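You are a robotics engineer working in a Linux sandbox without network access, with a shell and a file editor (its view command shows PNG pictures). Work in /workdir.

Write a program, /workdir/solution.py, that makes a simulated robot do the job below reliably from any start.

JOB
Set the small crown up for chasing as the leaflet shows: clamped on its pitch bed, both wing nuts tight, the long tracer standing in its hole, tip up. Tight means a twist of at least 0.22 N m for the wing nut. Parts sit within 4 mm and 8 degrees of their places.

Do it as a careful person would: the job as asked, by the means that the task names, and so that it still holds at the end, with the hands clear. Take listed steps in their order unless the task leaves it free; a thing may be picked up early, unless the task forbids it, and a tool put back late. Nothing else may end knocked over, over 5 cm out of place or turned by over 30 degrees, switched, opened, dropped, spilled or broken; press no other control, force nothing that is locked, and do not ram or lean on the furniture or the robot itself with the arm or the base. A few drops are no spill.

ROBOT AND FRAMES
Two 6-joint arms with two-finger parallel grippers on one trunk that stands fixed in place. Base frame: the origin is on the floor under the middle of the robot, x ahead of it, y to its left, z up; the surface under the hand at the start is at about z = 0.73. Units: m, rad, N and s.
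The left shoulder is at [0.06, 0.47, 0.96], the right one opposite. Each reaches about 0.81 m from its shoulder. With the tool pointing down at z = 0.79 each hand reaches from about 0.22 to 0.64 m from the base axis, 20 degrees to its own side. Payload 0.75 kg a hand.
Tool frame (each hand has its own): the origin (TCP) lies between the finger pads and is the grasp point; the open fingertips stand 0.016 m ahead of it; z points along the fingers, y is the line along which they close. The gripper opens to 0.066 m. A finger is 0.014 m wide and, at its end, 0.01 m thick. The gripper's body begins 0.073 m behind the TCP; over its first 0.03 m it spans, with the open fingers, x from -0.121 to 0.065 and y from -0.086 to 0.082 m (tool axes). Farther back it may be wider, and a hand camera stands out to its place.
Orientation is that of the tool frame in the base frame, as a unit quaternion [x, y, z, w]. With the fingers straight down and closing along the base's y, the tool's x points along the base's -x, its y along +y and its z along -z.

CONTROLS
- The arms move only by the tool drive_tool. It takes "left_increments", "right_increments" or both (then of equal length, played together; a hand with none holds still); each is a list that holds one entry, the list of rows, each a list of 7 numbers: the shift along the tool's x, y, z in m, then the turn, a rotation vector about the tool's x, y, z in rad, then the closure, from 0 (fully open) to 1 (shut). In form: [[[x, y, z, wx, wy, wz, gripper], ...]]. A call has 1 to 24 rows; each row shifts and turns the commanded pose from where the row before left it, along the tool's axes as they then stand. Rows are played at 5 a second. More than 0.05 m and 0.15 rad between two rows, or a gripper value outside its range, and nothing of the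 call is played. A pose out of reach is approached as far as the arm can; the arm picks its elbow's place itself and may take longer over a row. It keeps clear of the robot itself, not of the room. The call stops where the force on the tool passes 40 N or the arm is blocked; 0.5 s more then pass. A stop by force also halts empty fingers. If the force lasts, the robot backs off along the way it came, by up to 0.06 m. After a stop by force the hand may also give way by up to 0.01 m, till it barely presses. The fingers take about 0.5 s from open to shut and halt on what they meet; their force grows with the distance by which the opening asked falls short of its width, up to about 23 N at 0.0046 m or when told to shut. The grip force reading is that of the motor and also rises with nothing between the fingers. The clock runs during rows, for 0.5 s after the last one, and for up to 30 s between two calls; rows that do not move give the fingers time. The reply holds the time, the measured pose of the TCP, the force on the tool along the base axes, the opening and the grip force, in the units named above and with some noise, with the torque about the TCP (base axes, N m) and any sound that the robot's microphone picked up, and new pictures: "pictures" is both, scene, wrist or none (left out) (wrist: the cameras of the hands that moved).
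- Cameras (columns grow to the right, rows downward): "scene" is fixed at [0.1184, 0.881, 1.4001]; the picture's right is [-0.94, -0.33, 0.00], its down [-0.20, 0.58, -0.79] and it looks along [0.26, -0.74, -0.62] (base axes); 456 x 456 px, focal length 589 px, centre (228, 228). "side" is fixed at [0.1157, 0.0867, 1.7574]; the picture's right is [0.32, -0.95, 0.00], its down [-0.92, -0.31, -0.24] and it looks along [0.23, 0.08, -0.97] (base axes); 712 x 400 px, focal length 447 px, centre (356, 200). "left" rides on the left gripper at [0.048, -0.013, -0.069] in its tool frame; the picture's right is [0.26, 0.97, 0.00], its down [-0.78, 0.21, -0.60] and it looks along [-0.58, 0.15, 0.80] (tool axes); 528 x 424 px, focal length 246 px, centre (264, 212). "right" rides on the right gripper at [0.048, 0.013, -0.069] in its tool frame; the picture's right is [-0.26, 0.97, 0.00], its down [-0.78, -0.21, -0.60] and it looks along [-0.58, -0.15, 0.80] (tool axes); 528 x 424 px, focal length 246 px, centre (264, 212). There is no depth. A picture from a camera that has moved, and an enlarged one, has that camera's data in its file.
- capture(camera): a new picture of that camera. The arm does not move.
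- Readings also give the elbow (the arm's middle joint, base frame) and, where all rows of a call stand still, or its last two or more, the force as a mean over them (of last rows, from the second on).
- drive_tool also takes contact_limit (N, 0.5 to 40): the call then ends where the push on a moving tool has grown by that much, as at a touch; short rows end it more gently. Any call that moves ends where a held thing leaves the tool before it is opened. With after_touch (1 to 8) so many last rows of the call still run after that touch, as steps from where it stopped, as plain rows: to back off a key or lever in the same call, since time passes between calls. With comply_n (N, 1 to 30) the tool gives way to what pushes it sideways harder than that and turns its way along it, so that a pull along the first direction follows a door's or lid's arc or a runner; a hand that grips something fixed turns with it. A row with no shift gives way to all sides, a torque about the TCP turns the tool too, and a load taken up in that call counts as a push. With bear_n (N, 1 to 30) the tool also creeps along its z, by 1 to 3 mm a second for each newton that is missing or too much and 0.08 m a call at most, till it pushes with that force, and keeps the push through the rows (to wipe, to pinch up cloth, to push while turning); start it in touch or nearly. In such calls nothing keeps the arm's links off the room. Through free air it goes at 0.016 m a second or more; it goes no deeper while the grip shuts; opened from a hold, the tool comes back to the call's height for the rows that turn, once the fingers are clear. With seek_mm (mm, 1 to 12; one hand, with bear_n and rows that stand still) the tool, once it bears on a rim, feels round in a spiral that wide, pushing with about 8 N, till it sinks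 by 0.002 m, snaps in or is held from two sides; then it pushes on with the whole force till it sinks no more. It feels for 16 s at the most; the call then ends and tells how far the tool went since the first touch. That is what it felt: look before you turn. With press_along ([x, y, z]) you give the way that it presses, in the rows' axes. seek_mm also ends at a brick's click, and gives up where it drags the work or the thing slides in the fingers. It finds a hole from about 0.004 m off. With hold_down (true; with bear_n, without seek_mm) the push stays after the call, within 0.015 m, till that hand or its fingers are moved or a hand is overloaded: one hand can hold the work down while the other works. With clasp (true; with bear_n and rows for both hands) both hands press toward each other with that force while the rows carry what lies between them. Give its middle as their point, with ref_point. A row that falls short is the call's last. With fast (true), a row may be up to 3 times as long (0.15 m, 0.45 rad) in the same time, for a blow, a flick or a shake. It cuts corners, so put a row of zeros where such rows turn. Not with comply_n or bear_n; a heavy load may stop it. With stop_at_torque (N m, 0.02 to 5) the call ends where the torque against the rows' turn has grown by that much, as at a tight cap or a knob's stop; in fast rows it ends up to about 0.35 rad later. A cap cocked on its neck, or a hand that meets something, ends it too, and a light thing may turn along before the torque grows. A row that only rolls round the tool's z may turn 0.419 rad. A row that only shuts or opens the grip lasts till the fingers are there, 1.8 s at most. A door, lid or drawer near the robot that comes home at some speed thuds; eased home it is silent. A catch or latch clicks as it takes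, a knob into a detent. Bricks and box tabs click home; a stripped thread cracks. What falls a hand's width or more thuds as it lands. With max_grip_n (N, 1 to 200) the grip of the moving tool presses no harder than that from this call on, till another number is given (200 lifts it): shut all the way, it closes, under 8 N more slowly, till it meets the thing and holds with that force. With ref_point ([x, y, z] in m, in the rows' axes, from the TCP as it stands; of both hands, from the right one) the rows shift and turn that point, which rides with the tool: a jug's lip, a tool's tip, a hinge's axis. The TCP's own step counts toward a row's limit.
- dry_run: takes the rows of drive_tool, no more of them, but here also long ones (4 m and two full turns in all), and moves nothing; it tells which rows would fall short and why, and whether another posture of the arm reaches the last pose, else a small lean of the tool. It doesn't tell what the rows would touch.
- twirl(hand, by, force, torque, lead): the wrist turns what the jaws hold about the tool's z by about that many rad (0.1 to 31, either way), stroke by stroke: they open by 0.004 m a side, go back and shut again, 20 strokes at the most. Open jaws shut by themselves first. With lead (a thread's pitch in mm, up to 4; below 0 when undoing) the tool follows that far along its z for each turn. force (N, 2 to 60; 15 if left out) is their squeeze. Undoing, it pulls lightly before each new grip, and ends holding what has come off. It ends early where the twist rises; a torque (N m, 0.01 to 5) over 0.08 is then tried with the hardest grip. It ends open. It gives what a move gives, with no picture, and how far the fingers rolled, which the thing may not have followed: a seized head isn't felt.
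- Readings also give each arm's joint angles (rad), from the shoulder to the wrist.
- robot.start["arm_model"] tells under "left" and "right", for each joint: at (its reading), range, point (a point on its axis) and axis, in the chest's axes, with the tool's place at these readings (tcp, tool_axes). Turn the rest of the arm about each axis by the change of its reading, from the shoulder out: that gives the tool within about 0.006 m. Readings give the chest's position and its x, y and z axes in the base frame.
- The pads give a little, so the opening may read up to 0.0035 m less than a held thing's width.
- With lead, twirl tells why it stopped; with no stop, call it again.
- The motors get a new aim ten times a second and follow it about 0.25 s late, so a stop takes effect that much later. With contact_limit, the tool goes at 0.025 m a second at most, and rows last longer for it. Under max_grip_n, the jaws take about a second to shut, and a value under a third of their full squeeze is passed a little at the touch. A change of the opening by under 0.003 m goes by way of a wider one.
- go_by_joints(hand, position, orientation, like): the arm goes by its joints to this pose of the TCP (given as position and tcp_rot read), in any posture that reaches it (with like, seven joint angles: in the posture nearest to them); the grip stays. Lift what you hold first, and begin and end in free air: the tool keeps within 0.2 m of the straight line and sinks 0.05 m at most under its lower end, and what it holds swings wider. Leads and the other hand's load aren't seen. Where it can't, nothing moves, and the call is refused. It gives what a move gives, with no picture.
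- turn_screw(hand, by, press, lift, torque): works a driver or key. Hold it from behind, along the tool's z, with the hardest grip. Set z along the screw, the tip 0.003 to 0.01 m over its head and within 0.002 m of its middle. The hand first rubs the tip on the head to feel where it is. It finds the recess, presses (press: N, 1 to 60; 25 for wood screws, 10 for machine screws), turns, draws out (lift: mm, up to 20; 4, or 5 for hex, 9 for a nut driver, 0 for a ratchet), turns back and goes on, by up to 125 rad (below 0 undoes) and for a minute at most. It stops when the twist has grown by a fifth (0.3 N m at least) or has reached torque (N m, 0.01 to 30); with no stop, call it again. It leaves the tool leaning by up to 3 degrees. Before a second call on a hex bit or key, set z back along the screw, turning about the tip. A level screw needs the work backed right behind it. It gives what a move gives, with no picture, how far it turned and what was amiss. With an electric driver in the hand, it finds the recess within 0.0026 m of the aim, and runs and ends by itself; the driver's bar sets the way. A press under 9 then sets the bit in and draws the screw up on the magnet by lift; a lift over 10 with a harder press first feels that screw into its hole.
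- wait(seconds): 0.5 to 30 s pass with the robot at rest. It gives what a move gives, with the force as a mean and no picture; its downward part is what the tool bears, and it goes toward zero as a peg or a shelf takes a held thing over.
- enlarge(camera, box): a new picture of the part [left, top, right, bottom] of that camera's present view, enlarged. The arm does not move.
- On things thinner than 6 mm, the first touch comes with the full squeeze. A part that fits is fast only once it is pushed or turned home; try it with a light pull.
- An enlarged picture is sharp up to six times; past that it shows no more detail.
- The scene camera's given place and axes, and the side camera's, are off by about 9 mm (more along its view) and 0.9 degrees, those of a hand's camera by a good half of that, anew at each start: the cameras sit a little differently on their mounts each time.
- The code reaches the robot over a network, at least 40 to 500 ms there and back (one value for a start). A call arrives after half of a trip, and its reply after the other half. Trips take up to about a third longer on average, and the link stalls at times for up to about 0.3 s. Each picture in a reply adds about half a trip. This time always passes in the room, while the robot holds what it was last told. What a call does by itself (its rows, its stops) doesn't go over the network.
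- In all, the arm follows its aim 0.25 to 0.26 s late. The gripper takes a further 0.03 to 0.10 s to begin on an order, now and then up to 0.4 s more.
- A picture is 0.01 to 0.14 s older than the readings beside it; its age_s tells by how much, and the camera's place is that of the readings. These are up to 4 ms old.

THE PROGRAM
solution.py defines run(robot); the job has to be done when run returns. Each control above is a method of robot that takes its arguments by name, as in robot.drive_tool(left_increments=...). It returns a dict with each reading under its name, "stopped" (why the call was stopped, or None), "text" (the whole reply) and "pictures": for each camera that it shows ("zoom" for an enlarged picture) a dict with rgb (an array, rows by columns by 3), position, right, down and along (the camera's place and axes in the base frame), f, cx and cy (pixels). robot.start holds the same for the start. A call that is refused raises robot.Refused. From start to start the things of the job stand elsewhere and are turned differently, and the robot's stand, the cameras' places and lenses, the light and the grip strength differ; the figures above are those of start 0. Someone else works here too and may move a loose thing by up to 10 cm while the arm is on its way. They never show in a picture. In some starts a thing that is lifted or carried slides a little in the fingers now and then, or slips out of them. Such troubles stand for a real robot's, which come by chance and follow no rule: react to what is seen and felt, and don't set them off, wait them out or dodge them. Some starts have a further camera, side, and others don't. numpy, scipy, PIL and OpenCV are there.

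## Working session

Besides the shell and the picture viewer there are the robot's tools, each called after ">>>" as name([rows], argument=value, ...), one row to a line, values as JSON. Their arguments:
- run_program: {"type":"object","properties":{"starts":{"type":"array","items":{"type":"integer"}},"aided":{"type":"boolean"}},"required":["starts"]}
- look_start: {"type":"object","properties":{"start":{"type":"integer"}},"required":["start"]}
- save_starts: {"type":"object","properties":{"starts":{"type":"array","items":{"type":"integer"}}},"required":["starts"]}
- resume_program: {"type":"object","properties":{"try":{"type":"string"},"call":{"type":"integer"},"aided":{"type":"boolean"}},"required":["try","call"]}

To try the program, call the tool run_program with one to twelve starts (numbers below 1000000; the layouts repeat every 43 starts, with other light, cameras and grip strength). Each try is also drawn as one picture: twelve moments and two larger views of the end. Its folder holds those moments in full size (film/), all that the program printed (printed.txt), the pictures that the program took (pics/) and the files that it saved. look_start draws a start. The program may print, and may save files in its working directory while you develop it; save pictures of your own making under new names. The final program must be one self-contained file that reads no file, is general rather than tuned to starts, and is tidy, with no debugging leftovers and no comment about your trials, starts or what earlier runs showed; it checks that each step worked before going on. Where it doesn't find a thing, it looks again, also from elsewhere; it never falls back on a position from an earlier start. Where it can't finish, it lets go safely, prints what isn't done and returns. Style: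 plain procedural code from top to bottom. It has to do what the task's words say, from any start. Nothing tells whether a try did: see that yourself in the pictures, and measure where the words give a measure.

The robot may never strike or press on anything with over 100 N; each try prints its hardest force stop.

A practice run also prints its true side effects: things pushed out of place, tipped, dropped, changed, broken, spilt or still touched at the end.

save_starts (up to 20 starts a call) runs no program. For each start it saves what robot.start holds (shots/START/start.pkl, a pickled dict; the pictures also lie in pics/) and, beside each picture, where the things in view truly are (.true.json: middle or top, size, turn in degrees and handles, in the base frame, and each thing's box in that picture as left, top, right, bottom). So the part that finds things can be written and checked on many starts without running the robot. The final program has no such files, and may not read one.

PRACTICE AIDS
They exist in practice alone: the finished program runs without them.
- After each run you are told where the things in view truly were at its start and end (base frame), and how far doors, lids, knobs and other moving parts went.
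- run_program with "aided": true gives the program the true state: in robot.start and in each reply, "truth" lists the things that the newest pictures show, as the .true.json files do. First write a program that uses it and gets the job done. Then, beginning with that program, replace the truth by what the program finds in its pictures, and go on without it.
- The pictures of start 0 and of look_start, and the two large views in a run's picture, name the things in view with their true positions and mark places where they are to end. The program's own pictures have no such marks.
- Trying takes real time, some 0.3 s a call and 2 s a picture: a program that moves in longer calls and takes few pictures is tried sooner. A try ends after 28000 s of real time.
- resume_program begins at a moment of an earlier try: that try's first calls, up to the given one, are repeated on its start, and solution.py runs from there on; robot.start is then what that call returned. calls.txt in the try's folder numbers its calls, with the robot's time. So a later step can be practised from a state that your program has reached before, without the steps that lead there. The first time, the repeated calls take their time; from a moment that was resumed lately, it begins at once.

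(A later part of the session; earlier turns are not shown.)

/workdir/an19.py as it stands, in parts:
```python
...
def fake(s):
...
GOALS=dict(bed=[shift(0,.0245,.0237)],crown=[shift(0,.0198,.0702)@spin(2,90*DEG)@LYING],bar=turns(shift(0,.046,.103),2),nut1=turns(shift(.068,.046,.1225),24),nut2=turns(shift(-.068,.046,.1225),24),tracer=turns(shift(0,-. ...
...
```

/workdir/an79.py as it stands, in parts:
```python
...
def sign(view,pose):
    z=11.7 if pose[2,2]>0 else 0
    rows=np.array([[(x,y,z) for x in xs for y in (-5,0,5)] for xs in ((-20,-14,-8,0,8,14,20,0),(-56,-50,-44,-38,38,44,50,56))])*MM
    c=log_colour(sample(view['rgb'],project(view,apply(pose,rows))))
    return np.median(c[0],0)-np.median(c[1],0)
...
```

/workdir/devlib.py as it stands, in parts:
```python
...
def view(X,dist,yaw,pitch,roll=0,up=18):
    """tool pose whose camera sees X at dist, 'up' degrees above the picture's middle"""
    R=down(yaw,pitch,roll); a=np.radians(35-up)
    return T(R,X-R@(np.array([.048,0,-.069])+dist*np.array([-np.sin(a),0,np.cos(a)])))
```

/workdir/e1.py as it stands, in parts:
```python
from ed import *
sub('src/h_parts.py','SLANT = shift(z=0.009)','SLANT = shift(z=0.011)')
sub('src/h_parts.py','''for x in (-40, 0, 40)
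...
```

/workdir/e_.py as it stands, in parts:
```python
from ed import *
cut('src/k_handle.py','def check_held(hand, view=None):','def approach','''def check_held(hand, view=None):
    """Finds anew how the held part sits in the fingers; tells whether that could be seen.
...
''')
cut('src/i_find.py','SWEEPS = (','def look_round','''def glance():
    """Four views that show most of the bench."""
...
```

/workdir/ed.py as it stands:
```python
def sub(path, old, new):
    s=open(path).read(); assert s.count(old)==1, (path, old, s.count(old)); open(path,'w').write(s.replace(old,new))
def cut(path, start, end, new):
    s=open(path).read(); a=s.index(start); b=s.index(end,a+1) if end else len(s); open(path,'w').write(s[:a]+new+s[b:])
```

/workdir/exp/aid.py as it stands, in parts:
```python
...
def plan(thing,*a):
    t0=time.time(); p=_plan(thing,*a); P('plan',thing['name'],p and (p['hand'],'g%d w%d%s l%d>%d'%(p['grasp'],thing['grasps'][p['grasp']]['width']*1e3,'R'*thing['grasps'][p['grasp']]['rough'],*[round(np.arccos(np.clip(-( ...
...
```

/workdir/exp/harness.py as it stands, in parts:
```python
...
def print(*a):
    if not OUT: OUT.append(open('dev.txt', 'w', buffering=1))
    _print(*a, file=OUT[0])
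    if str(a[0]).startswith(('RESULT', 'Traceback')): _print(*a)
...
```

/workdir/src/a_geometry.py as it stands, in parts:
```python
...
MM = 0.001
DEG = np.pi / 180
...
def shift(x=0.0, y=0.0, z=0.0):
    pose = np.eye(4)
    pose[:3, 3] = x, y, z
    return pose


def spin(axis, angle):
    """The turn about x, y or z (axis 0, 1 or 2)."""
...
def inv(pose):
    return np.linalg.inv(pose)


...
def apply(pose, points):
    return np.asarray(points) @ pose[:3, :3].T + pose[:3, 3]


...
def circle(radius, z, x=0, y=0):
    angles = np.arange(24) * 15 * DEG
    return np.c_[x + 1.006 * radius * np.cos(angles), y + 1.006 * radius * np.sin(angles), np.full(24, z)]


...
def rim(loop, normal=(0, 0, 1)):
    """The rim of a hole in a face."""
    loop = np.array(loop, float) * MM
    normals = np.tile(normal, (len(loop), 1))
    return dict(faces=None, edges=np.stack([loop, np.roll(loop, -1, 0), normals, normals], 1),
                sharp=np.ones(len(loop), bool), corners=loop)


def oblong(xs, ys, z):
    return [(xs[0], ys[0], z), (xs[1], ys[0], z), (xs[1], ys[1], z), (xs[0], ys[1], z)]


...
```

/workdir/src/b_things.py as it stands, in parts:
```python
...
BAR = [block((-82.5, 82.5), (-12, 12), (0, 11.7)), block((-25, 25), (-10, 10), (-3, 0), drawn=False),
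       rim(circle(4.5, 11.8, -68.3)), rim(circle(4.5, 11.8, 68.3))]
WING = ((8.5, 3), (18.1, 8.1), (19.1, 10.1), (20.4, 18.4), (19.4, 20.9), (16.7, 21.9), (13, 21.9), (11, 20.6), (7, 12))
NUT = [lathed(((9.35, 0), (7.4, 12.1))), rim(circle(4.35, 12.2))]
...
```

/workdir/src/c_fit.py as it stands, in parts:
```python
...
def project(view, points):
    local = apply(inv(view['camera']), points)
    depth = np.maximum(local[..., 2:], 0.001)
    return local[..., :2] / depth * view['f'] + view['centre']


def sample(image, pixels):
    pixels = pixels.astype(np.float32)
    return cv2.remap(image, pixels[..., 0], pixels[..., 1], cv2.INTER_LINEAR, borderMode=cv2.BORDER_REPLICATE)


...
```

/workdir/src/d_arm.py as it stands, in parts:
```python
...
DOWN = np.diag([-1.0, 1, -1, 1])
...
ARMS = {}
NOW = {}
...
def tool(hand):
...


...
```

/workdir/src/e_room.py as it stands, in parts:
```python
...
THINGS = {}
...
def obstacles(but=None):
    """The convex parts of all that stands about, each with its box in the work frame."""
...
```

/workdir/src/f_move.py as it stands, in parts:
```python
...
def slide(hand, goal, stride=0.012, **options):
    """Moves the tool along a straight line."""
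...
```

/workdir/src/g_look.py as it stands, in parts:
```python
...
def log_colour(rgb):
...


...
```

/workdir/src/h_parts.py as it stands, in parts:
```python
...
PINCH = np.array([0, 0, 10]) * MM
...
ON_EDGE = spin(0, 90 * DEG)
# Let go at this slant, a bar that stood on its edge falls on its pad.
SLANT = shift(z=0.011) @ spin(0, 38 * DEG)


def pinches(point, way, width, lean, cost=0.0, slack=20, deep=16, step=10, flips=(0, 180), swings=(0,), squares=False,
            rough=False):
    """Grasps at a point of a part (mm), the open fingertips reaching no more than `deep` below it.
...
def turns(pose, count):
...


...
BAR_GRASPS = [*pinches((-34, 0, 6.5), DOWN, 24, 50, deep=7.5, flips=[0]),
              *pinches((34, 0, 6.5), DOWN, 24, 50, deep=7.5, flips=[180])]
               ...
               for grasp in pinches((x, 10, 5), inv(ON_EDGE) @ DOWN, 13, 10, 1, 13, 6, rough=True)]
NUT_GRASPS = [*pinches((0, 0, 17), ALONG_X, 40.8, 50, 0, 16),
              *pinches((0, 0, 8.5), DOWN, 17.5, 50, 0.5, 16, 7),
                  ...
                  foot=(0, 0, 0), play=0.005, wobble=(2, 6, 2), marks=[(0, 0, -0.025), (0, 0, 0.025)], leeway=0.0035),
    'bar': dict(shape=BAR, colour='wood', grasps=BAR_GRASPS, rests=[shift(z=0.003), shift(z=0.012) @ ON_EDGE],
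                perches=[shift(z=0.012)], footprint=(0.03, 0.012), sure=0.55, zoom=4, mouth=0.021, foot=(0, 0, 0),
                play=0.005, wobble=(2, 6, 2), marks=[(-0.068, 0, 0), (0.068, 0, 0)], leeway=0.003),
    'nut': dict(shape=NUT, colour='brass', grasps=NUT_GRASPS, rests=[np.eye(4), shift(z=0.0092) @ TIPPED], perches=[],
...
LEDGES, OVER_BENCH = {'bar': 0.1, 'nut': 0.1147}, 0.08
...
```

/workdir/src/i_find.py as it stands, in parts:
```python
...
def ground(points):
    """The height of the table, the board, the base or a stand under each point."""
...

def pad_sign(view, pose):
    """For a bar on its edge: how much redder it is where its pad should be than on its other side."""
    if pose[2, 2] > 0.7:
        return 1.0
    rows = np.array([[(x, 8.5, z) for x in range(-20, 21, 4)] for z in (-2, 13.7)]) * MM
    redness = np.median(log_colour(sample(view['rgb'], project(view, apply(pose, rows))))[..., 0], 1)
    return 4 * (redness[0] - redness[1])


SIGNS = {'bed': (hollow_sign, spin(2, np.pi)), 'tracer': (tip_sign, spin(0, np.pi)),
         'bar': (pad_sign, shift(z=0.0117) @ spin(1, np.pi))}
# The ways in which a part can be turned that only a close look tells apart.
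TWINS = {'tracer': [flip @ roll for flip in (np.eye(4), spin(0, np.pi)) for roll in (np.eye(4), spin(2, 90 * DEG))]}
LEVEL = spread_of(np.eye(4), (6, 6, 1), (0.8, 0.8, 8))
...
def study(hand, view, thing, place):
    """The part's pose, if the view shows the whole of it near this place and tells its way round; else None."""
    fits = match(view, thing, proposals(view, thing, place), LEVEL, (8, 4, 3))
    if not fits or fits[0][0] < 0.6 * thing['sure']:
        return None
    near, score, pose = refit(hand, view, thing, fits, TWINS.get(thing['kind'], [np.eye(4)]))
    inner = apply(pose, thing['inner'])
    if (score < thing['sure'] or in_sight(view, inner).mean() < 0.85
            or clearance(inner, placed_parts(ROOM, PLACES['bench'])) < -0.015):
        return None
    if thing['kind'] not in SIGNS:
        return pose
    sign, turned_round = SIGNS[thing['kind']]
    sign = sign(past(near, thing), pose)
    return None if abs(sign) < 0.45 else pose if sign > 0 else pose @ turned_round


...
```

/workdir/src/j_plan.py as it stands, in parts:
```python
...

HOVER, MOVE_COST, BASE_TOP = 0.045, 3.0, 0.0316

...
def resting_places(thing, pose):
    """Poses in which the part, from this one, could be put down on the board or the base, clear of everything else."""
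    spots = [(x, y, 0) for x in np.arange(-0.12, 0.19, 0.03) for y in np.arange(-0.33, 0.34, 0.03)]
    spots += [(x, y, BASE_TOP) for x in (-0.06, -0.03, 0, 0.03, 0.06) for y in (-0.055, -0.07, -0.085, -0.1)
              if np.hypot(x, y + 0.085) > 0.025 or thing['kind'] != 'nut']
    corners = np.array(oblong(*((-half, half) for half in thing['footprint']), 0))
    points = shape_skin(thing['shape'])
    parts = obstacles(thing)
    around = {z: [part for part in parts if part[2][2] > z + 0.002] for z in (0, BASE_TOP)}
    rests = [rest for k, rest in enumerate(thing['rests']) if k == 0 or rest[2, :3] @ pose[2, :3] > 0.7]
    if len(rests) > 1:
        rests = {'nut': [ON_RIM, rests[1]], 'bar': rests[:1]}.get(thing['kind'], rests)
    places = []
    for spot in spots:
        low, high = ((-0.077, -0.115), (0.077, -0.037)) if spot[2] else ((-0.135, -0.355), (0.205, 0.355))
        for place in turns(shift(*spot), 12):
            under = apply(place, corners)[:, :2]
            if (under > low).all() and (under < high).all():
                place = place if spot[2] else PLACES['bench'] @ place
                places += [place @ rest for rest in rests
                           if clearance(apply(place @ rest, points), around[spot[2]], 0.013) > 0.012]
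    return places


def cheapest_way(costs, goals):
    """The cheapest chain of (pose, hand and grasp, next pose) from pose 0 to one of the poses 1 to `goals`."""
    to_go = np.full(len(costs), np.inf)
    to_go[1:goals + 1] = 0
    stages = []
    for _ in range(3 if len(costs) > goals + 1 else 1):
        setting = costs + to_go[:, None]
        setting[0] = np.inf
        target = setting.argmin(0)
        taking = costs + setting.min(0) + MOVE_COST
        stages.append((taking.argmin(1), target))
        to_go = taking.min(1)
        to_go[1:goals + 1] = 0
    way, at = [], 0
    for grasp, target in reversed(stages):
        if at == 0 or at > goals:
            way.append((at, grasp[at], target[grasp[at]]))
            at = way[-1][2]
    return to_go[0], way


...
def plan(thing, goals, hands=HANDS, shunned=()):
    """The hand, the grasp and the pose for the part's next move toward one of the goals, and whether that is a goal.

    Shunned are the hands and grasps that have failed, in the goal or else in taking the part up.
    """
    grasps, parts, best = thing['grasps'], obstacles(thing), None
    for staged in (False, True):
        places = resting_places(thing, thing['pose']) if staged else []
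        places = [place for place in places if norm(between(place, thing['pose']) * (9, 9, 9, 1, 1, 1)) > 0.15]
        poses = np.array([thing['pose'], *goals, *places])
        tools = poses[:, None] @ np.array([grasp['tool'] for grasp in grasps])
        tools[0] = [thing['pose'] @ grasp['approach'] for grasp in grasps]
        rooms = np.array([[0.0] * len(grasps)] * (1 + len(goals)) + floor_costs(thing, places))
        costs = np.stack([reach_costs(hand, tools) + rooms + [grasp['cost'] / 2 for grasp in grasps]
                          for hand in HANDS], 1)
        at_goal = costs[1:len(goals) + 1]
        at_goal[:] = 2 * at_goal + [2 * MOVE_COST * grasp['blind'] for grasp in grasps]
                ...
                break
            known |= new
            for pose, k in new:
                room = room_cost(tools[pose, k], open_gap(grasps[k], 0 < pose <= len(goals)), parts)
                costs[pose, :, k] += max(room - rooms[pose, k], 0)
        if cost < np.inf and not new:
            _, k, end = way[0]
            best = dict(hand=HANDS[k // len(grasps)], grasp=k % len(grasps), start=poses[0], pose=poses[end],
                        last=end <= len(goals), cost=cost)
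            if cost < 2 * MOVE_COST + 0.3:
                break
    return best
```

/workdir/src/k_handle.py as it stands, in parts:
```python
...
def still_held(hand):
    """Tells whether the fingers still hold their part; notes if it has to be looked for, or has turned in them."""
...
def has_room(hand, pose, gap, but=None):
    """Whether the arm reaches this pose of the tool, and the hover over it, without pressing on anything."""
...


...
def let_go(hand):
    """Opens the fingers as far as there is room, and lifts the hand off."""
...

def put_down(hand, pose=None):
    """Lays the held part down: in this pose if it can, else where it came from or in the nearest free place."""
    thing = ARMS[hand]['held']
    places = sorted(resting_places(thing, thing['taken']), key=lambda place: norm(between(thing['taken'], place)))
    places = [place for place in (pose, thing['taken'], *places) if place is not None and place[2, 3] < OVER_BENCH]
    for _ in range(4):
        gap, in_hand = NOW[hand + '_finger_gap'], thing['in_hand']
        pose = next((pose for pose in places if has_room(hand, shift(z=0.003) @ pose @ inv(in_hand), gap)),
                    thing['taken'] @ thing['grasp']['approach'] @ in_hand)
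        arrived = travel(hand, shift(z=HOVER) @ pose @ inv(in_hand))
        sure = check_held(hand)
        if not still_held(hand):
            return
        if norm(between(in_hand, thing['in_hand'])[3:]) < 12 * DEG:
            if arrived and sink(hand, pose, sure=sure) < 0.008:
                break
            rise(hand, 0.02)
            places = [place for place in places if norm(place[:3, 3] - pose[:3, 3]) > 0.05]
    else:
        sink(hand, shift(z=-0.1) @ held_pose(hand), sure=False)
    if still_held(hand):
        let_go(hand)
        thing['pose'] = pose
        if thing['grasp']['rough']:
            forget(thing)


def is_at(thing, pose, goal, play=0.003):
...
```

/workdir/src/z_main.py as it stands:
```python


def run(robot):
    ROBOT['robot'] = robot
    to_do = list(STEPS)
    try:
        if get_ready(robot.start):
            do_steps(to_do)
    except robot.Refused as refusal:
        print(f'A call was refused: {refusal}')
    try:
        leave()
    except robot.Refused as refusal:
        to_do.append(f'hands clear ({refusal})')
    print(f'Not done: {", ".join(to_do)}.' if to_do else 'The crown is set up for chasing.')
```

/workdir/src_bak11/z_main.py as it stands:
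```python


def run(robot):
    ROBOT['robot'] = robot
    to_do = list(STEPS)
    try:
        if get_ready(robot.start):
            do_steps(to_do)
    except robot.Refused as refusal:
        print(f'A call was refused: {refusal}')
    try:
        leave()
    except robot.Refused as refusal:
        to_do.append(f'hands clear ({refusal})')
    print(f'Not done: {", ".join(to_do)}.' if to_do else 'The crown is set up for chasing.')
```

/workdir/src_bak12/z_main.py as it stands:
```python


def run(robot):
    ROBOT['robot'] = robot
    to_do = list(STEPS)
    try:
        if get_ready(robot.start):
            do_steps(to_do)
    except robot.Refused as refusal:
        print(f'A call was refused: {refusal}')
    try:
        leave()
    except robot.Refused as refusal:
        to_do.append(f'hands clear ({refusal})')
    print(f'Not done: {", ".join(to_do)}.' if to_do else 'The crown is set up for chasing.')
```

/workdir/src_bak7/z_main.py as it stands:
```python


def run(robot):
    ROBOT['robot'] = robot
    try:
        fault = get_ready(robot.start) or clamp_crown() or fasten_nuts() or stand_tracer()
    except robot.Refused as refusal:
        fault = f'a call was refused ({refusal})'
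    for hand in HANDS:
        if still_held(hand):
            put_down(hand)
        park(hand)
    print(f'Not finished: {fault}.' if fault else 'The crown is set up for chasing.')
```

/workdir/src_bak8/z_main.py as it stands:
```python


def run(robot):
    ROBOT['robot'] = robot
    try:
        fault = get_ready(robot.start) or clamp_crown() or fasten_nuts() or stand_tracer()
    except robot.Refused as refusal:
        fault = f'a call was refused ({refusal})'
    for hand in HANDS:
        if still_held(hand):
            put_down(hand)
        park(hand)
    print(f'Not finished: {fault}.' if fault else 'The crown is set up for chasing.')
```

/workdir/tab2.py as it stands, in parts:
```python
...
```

```bash
cd /workdir; python3 - <<'E'
from ed import *
sub('src/b_things.py','''       rim(circle(4.5, 11.8, -68.3)), rim(circle(4.5, 11.8, 68.3))]
''','''       rim(oblong((-25, 25), (-10, 10), -3.1), (0, 0, -1))]
BAR += [rim(circle(4.5, z, x), (0, 0, np.sign(z))) for x in (-68.3, 68.3) for z in (-0.1, 11.8)]
''')
h='src/h_parts.py'
sub(h,'''SLANT = shift(z=0.011) @ spin(0, 38 * DEG)
''','''SLANT = shift(z=0.011) @ spin(0, 38 * DEG)
UPSIDE_DOWN = spin(0, 180 * DEG)
''')
sub(h,'''NUT_GRASPS = [''','''# A bar that lies upside down is taken by either end to be turned over, or elsewhere to be brought into the open.
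BAR_GRASPS += [dict(grasp, approach=turn @ grasp['approach']) for turn in turns(np.eye(4), 2)
               for grasp in pinches((-66, 0, 4.5), UPSIDE_DOWN @ DOWN, 24, 45, 0, 16, 5.7, 9)]
BAR_GRASPS += [grasp for x in (-40, 0, 40) for grasp in
               pinches((x, 0, 4.5), UPSIDE_DOWN @ DOWN, 24, 30, 1, 14, 5.7, 15, swings=(-11, 0, 11), squares=True,
                       rough=True)]
NUT_GRASPS = [''')
sub(h,'''    'bar': dict(shape=BAR, colour='wood', grasps=BAR_GRASPS, rests=[shift(z=0.003), shift(z=0.012) @ ON_EDGE],
                perches=[shift(z=0.012)], footprint''','''    'bar': dict(shape=BAR, colour='wood', grasps=BAR_GRASPS,
                rests=[shift(z=0.003), shift(z=0.012) @ ON_EDGE, shift(z=0.0117) @ UPSIDE_DOWN],
                perches=[shift(z=0.012)], footprint''')
i='src/i_find.py'
cut(i,"def pad_sign(","SIGNS = ",'''def pad_sign(view, pose):
    """How well the bar's red pad agrees with this pose: it shows on top if upside down, and at one side if on edge."""
    if abs(pose[2, 2]) > 0.7:
        rows = [[(x * side, y, 11.7 * (pose[2, 2] > 0)) for x in xs for side in (-1, 1) for y in (-5, 0, 5)]
                for xs in ((4, 11, 18), (38, 46, 54))]
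    else:
        rows = [[(x, 8.5, z) for x in range(-20, 21, 4)] for z in (-2, 13.7)]
    colours = np.median(log_colour(sample(view['rgb'], project(view, apply(pose, np.array(rows) * MM)))), 1)
    redder, yellower, _ = colours[0] - colours[1]
    return np.sign(pose[2, 2]) * (1.2 - 7 * (redder - yellower)) if abs(pose[2, 2]) > 0.7 else 4 * redder


''')
sub(i,'''    return None if abs(sign) < 0.45 else pose if sign > 0 else pose @ turned_round
''','''    pose = pose if sign > 0 else pose @ turned_round
    if thing['kind'] == 'tracer':
        # Rolled by half a turn it is the same thing; its grasps are written for its x down or its y up.
        pose = max(turns(pose, 2), key=lambda rolled: rolled[2, 1] - rolled[2, 0])
    return pose if abs(sign) > 0.45 else None
''')
j='src/j_plan.py'
sub(j,"'bar': rests[:1]}.get(thing['kind'], rests)","'bar': [rests[int(pose[2, 2] < -0.7)]]}.get(thing['kind'], rests)")
sub(j,'''def cheapest_way(''','''def on_end(angle):
    """The bar raised by this many degrees from where it rests, its one end staying on the ground."""
    return shift(0.0825, 0, -0.003) @ spin(1, angle * DEG) @ shift(x=-0.0825)


def turning_places(bar):
    """The poses, nearly upright on one end, from which a bar that lay upside down can be laid on its pad."""
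    return [place @ on_end(STEEP) for place in resting_places(bar, np.eye(4))
            if (ground(apply(place, [(-0.04, 0, 0), (0.06, 0, 0), (0.1, 0, 0)])) == 0).all()]


def cheapest_way(''')
sub(j,"HOVER, MOVE_COST, BASE_TOP = 0.045, 3.0, 0.0316","HOVER, MOVE_COST, BASE_TOP, STEEP = 0.045, 3.0, 0.0316, 82")
sub(j,'''    grasps, parts, best = thing['grasps'], obstacles(thing), None
''','''    grasps, parts, best = thing['grasps'], obstacles(thing), None
    upside_down = thing['kind'] == 'bar' and thing['pose'][2, 2] < -0.7
    goals = turning_places(thing) if upside_down else goals
''')
sub(j,"last=end <= len(goals), cost=cost)","last=end <= len(goals) and not upside_down, cost=cost)")
k='src/k_handle.py'
sub(k,'''def put_down(''','''def lay_flat(hand, place):
    """Swings the bar that stands on its end down onto this place, the fingers serving as a hinge."""
    bar, start = ARMS[hand]['held'], tool(hand)
    hinge = apply(inv(bar['in_hand']), PINCH) + (0.003, 0, 0)
    for angle in range(STEEP - 8, 10, -8):
        pose = shift(*apply(place @ on_end(angle), hinge) - apply(start, PINCH)) @ start
        if not (has_room(hand, shift(z=-0.008) @ pose, NOW[hand + '_finger_gap']) and slide(hand, pose, learn=False)):
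            break
    bar['grasp'] = dict(bar['grasp'], rough=True)


def put_down(''')
sub(k,'''    places = [place for place in (pose, thing['taken'], *places) if place is not None and place[2, 3] < OVER_BENCH]
''','''    places = [pose] * (pose is not None) + [place for place in (thing['taken'], *places) if place[2, 3] < OVER_BENCH]
''')
sub(k,'''    if still_held(hand):
        let_go(hand)
        thing['pose'] = pose
''','''    if still_held(hand):
        if thing['kind'] == 'bar' and pose[2, 0] < -0.9:
            pose = pose @ inv(on_end(STEEP))
            lay_flat(hand, pose)
        let_go(hand)
        thing['pose'] = pose
''')
E
awk 'length>120{print FILENAME": "FNR}' src/*.py; cat an19.py | head -30
```

```text
from dev import *
from tab2 import truth
import time
def fake(s):
    st=pickle.load(open(f'shots/{s}/start.pkl','rb')); set_up_arms(st); THINGS.clear()
    c=[t for t in truth(s) if t['name']=='chasing clamp'][0]['centre']
    for h in HANDS: ARMS[h]['foot']=shift(-c[0],-c[1],-.745)@ARMS[h]['foot']
    n=0
    for t in truth(s):
        A=shift(*(np.array(t['centre'])-[c[0],c[1],.745])); y=t.get('yaw',0)*DEG
        if t['name']=='pitch bed': new_thing('bed','bed')['pose']=A@spin(2,y+90*DEG)@shift(z=-.015)
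        if t['name']=='clamp bar': new_thing('bar','bar')['pose']=A@spin(2,y+90*DEG)@shift(z=-.004)
        if t['name']=='wing nut':
            n+=1; new_thing('nut%d'%n,'nut')['pose']=A@spin(2,y)@spin(0,t.get('tilt',0)*DEG)@shift(z=-.011)
        if t['name']=='long tracer': new_thing('tracer','tracer')['pose']=A@LYING
        if t['name'].startswith('small pitch'): new_thing('crown','crown')['pose']=A@spin(2,90*DEG)@LYING
    return c
GOALS=dict(bed=[shift(0,.0245,.0237)],crown=[shift(0,.0198,.0702)@spin(2,90*DEG)@LYING],bar=turns(shift(0,.046,.103),2),nut1=turns(shift(.068,.046,.1225),24),nut2=turns(shift(-.068,.046,.1225),24),tracer=turns(shift(0,-.085,.059),2))
if __name__=='__main__':
  for s in map(int,sys.argv[1:]):
    c=fake(s); print(s,c[:2])
    for n,g in GOALS.items():
        t=THINGS[n]; txt=''; t0=time.time()
        for k in range(4):
            p=plan(t,g)
            if p is None: txt+=' NONE'; t['pose']=g[0]; break
            G=t['grasps'][p['grasp']]
            lean=lambda P:round(np.arccos(np.clip(-(P@G['tool'])[2,2],-1,1))/DEG)
            txt+=' | %s w%d%s l%d>%d c%.1f'%(p['hand'][0],G['width']*1e3,'R'*G['rough'],lean(t['pose']),lean(p['pose']),p['cost'])
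            t['pose']=p['pose']
```

```bash
cd /workdir; ls shots | tr '\n' ' '; cat > an80.py <<'E'
from an19 import *
rng=np.random.default_rng(1)
for s in map(int,sys.argv[1:]):
    c=fake(s); t=THINGS['bar']
    for n in ('bed','crown'): THINGS[n].update(pose=GOALS[n][0],seated=True)
    P=resting_places(t,UPSIDE_DOWN); P=[p for p in P if p[2,3]<.02 and p[1,3]<.05]; t['pose']=P[rng.integers(len(P))]@spin(2,.2)
    if s==26: t['pose']=shift(.178,-.017,.0117)@spin(2,-46*DEG)@UPSIDE_DOWN
    txt='%d %s %s'%(s,c[:2],(t['pose'][:2,3]*1e3).round()); t0=time.time()
    for k in range(6):
        p=plan(t,GOALS['bar'])
        if p is None: txt+=' NONE'; break
        G=t['grasps'][p['grasp']]
        lean=lambda P:round(np.arccos(np.clip(-P[2,2],-1,1))/DEG)
        txt+=' | %s%s l%d>%d c%.1f'%(p['hand'][0],'R'*G['rough'],lean(t['pose']@G['approach']),lean(p['pose']@G['tool']),p['cost'])
        t['pose']=p['pose']
        if p['pose'][2,0]<-.9:
            place=p['pose']@inv(on_end(STEEP)); start=p['pose']@G['tool']; hinge=apply(G['tool'],PINCH); t['pose']=None
            ok=[a for a in range(STEEP-8,10,-8) if has_room(p['hand'],shift(*apply(place@on_end(a),hinge)-apply(start,PINCH)-(0,0,.008))@start,.024)]
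            t['pose']=place; txt+=' FLIP at %s to %s'%((place[:2,3]*1e3).round(),ok)
        if p['last']: break
    print(txt,'%.0fs'%(time.time()-t0))
E
python3 an80.py 26 1 2 3 4 5 6 7 8 9 10 11
```

```text
0 1 10 100 101 102 103 104 105 106 107 108 109 11 110 111 112 113 114 115 116 117 118 119 12 13 14 15 16 17 18 19 2 20 21 22 23 24 25 26 27 28 29 3 30 31 32 33 34 35 36 37 38 39 4 40 41 42 43 44 45 46 47 5 6 7 8 9 26 [0.367, 0.002] [178. -17.] | lR l32>30 c14.1 | l l45>53 c8.1 FLIP at [-30. 150.] to [74] NONE 15s
1 [0.367, 0.102] [ -60. -240.] | r l45>53 c8.1 FLIP at [ -90. -300.] to [74, 66, 58, 50, 42, 34, 26, 18] | l l30>30 c5.0 3s
2 [0.367, 0.002] [150. -90.] | r l27>27 c12.5 | r l45>53 c8.1 FLIP at [ -90. -300.] to [74, 66, 58, 50, 42, 34, 26, 18] | r l10>10 c3.9 5s
3 [0.417, 0.052] [150.  30.] | lR l19>15 c12.7 | l l45>53 c8.1 FLIP at [-120.   60.] to [74, 66, 58, 50, 42, 34, 26, 18] | l l11>0 c9.9 | l l0>0 c3.0 15s
4 [0.367, 0.002] [-120. -240.] | rR l11>0 c12.4 | r l45>53 c8.1 FLIP at [ -90. -300.] to [74, 66, 58, 50, 42, 34, 26, 18] | r l10>10 c3.6 9s
5 [0.417, 0.002] [-120.  -60.] | r l45>53 c9.2 FLIP at [-120. -300.] to [74, 66, 58, 50, 42, 34, 26, 18] | r l20>20 c4.6 3s
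6 [0.417, 0.052] [   0. -300.] | r l45>53 c8.1 FLIP at [-120. -300.] to [74, 66, 58, 50, 42, 34, 26, 18] | r l0>0 c6.0 | l l0>0 c3.0 6s
7 [0.367, 0.002] [180. -30.] | r l45>53 c8.1 FLIP at [ -90. -300.] to [74, 66, 58, 50, 42, 34, 26, 18] | r l10>10 c3.6 4s
8 [0.417, 0.002] [ -90. -270.] | r l45>53 c8.1 FLIP at [-120. -300.] to [74, 66, 58, 50, 42, 34, 26, 18] | r l20>20 c4.6 4s
9 [0.417, -0.048] [   0. -300.] | r l45>53 c8.1 FLIP at [-120.  -90.] to [74, 66, 58, 50, 42, 34, 26, 18] | r l0>0 c8.7 | r l10>10 c3.2 7s
10 [0.367, 0.002] [   0. -300.] | r l0>0 c11.6 | r l45>53 c8.1 FLIP at [ -90. -300.] to [74, 66, 58, 50, 42, 34, 26, 18] | r l10>10 c3.6 8s
11 [0.417, 0.052] [   0. -240.] | r l0>0 c11.6 | r l45>53 c8.1 FLIP at [-120. -300.] to [74, 66, 58, 50, 42, 34, 26, 18] | r l0>0 c6.0 | l l0>0 c3.0 9s
```

```bash
cd /workdir; ls; cat build.sh; wc -l src/*.py; ls exp
```

```text
an1.py
an10.py
an11.py
an12.py
an13.py
an14.py
an15.py
an16.py
an17.py
an18.py
an19.py
an2.py
an20.py
an21.py
an22.py
an23.py
an24.py
an25.py
an26.py
an27.py
an28.py
an29.py
an3.py
an30.py
an31.py
an32.py
an33.py
an34.py
an35.py
an36.py
an37.py
an38.py
an39.py
an4.py
an40.py
an41.py
an42.py
an43.py
an44.py
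an45.py
an46.py
an47.py
an48.py
an49.py
an5.py
an50.py
an51.py
an52.py
an53.py
an54.py
an55.py
an56.py
an57.py
an58.py
an59.py
an6.py
an60.py
an61.py
an62.py
an63.py
an64.py
an65.py
an66.py
an67.py
an68.py
an69.py
an7.py
an70.py
an71.py
an72.py
an73.py
an74.py
an75.py
an76.py
an77.py
an78.py
an79.py
an8.py
an80.py
an9.py
ba.py
bad1.pkl
build.sh
cams.pkl
col.pkl
cs.pkl
dev.py
devlib.py
e1.py
e_.py
ed.py
exp
exp1.py
exp2.py
final_v1.py
fit0.py
kin.py
mont.py
o.txt
o1.txt
o2.txt
pics
plan_a.txt
plan_b.txt
plot.py
refine.py
rep.sh
runs
shots
solution.py
src
src_bak10
src_bak11
src_bak12
src_bak5
src_bak6
src_bak7
src_bak8
src_bak9
start0
tab.py
tab2.py
vis0.py
vw.py
#!/bin/bash
# usage: build.sh [main file]
cd /workdir; cat src/[a-y]_*.py ${@:-src/z_main.py} > solution.py
python3 -c "import ast;ast.parse(open('solution.py').read())" && wc -l solution.py
  149 src/a_geometry.py
   38 src/b_things.py
   96 src/c_fit.py
  144 src/d_arm.py
   81 src/e_room.py
  229 src/f_move.py
  200 src/g_look.py
  119 src/h_parts.py
  373 src/i_find.py
  165 src/j_plan.py
  290 src/k_handle.py
  116 src/l_nuts.py
   50 src/y_job.py
   15 src/z_main.py
 2065 total
aid.py
drag.py
e1.py
e10.py
e11.py
e12.py
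e13.py
e14.py
e15.py
e16.py
e17.py
e2.py
e20.py
e21.py
e3.py
e4.py
e40.py
e5.py
e6.py
e7.py
e8.py
e9.py
edge.py
full.py
harness.py
ledge.py
part1.py
r165.py
r80.py
second.py
```

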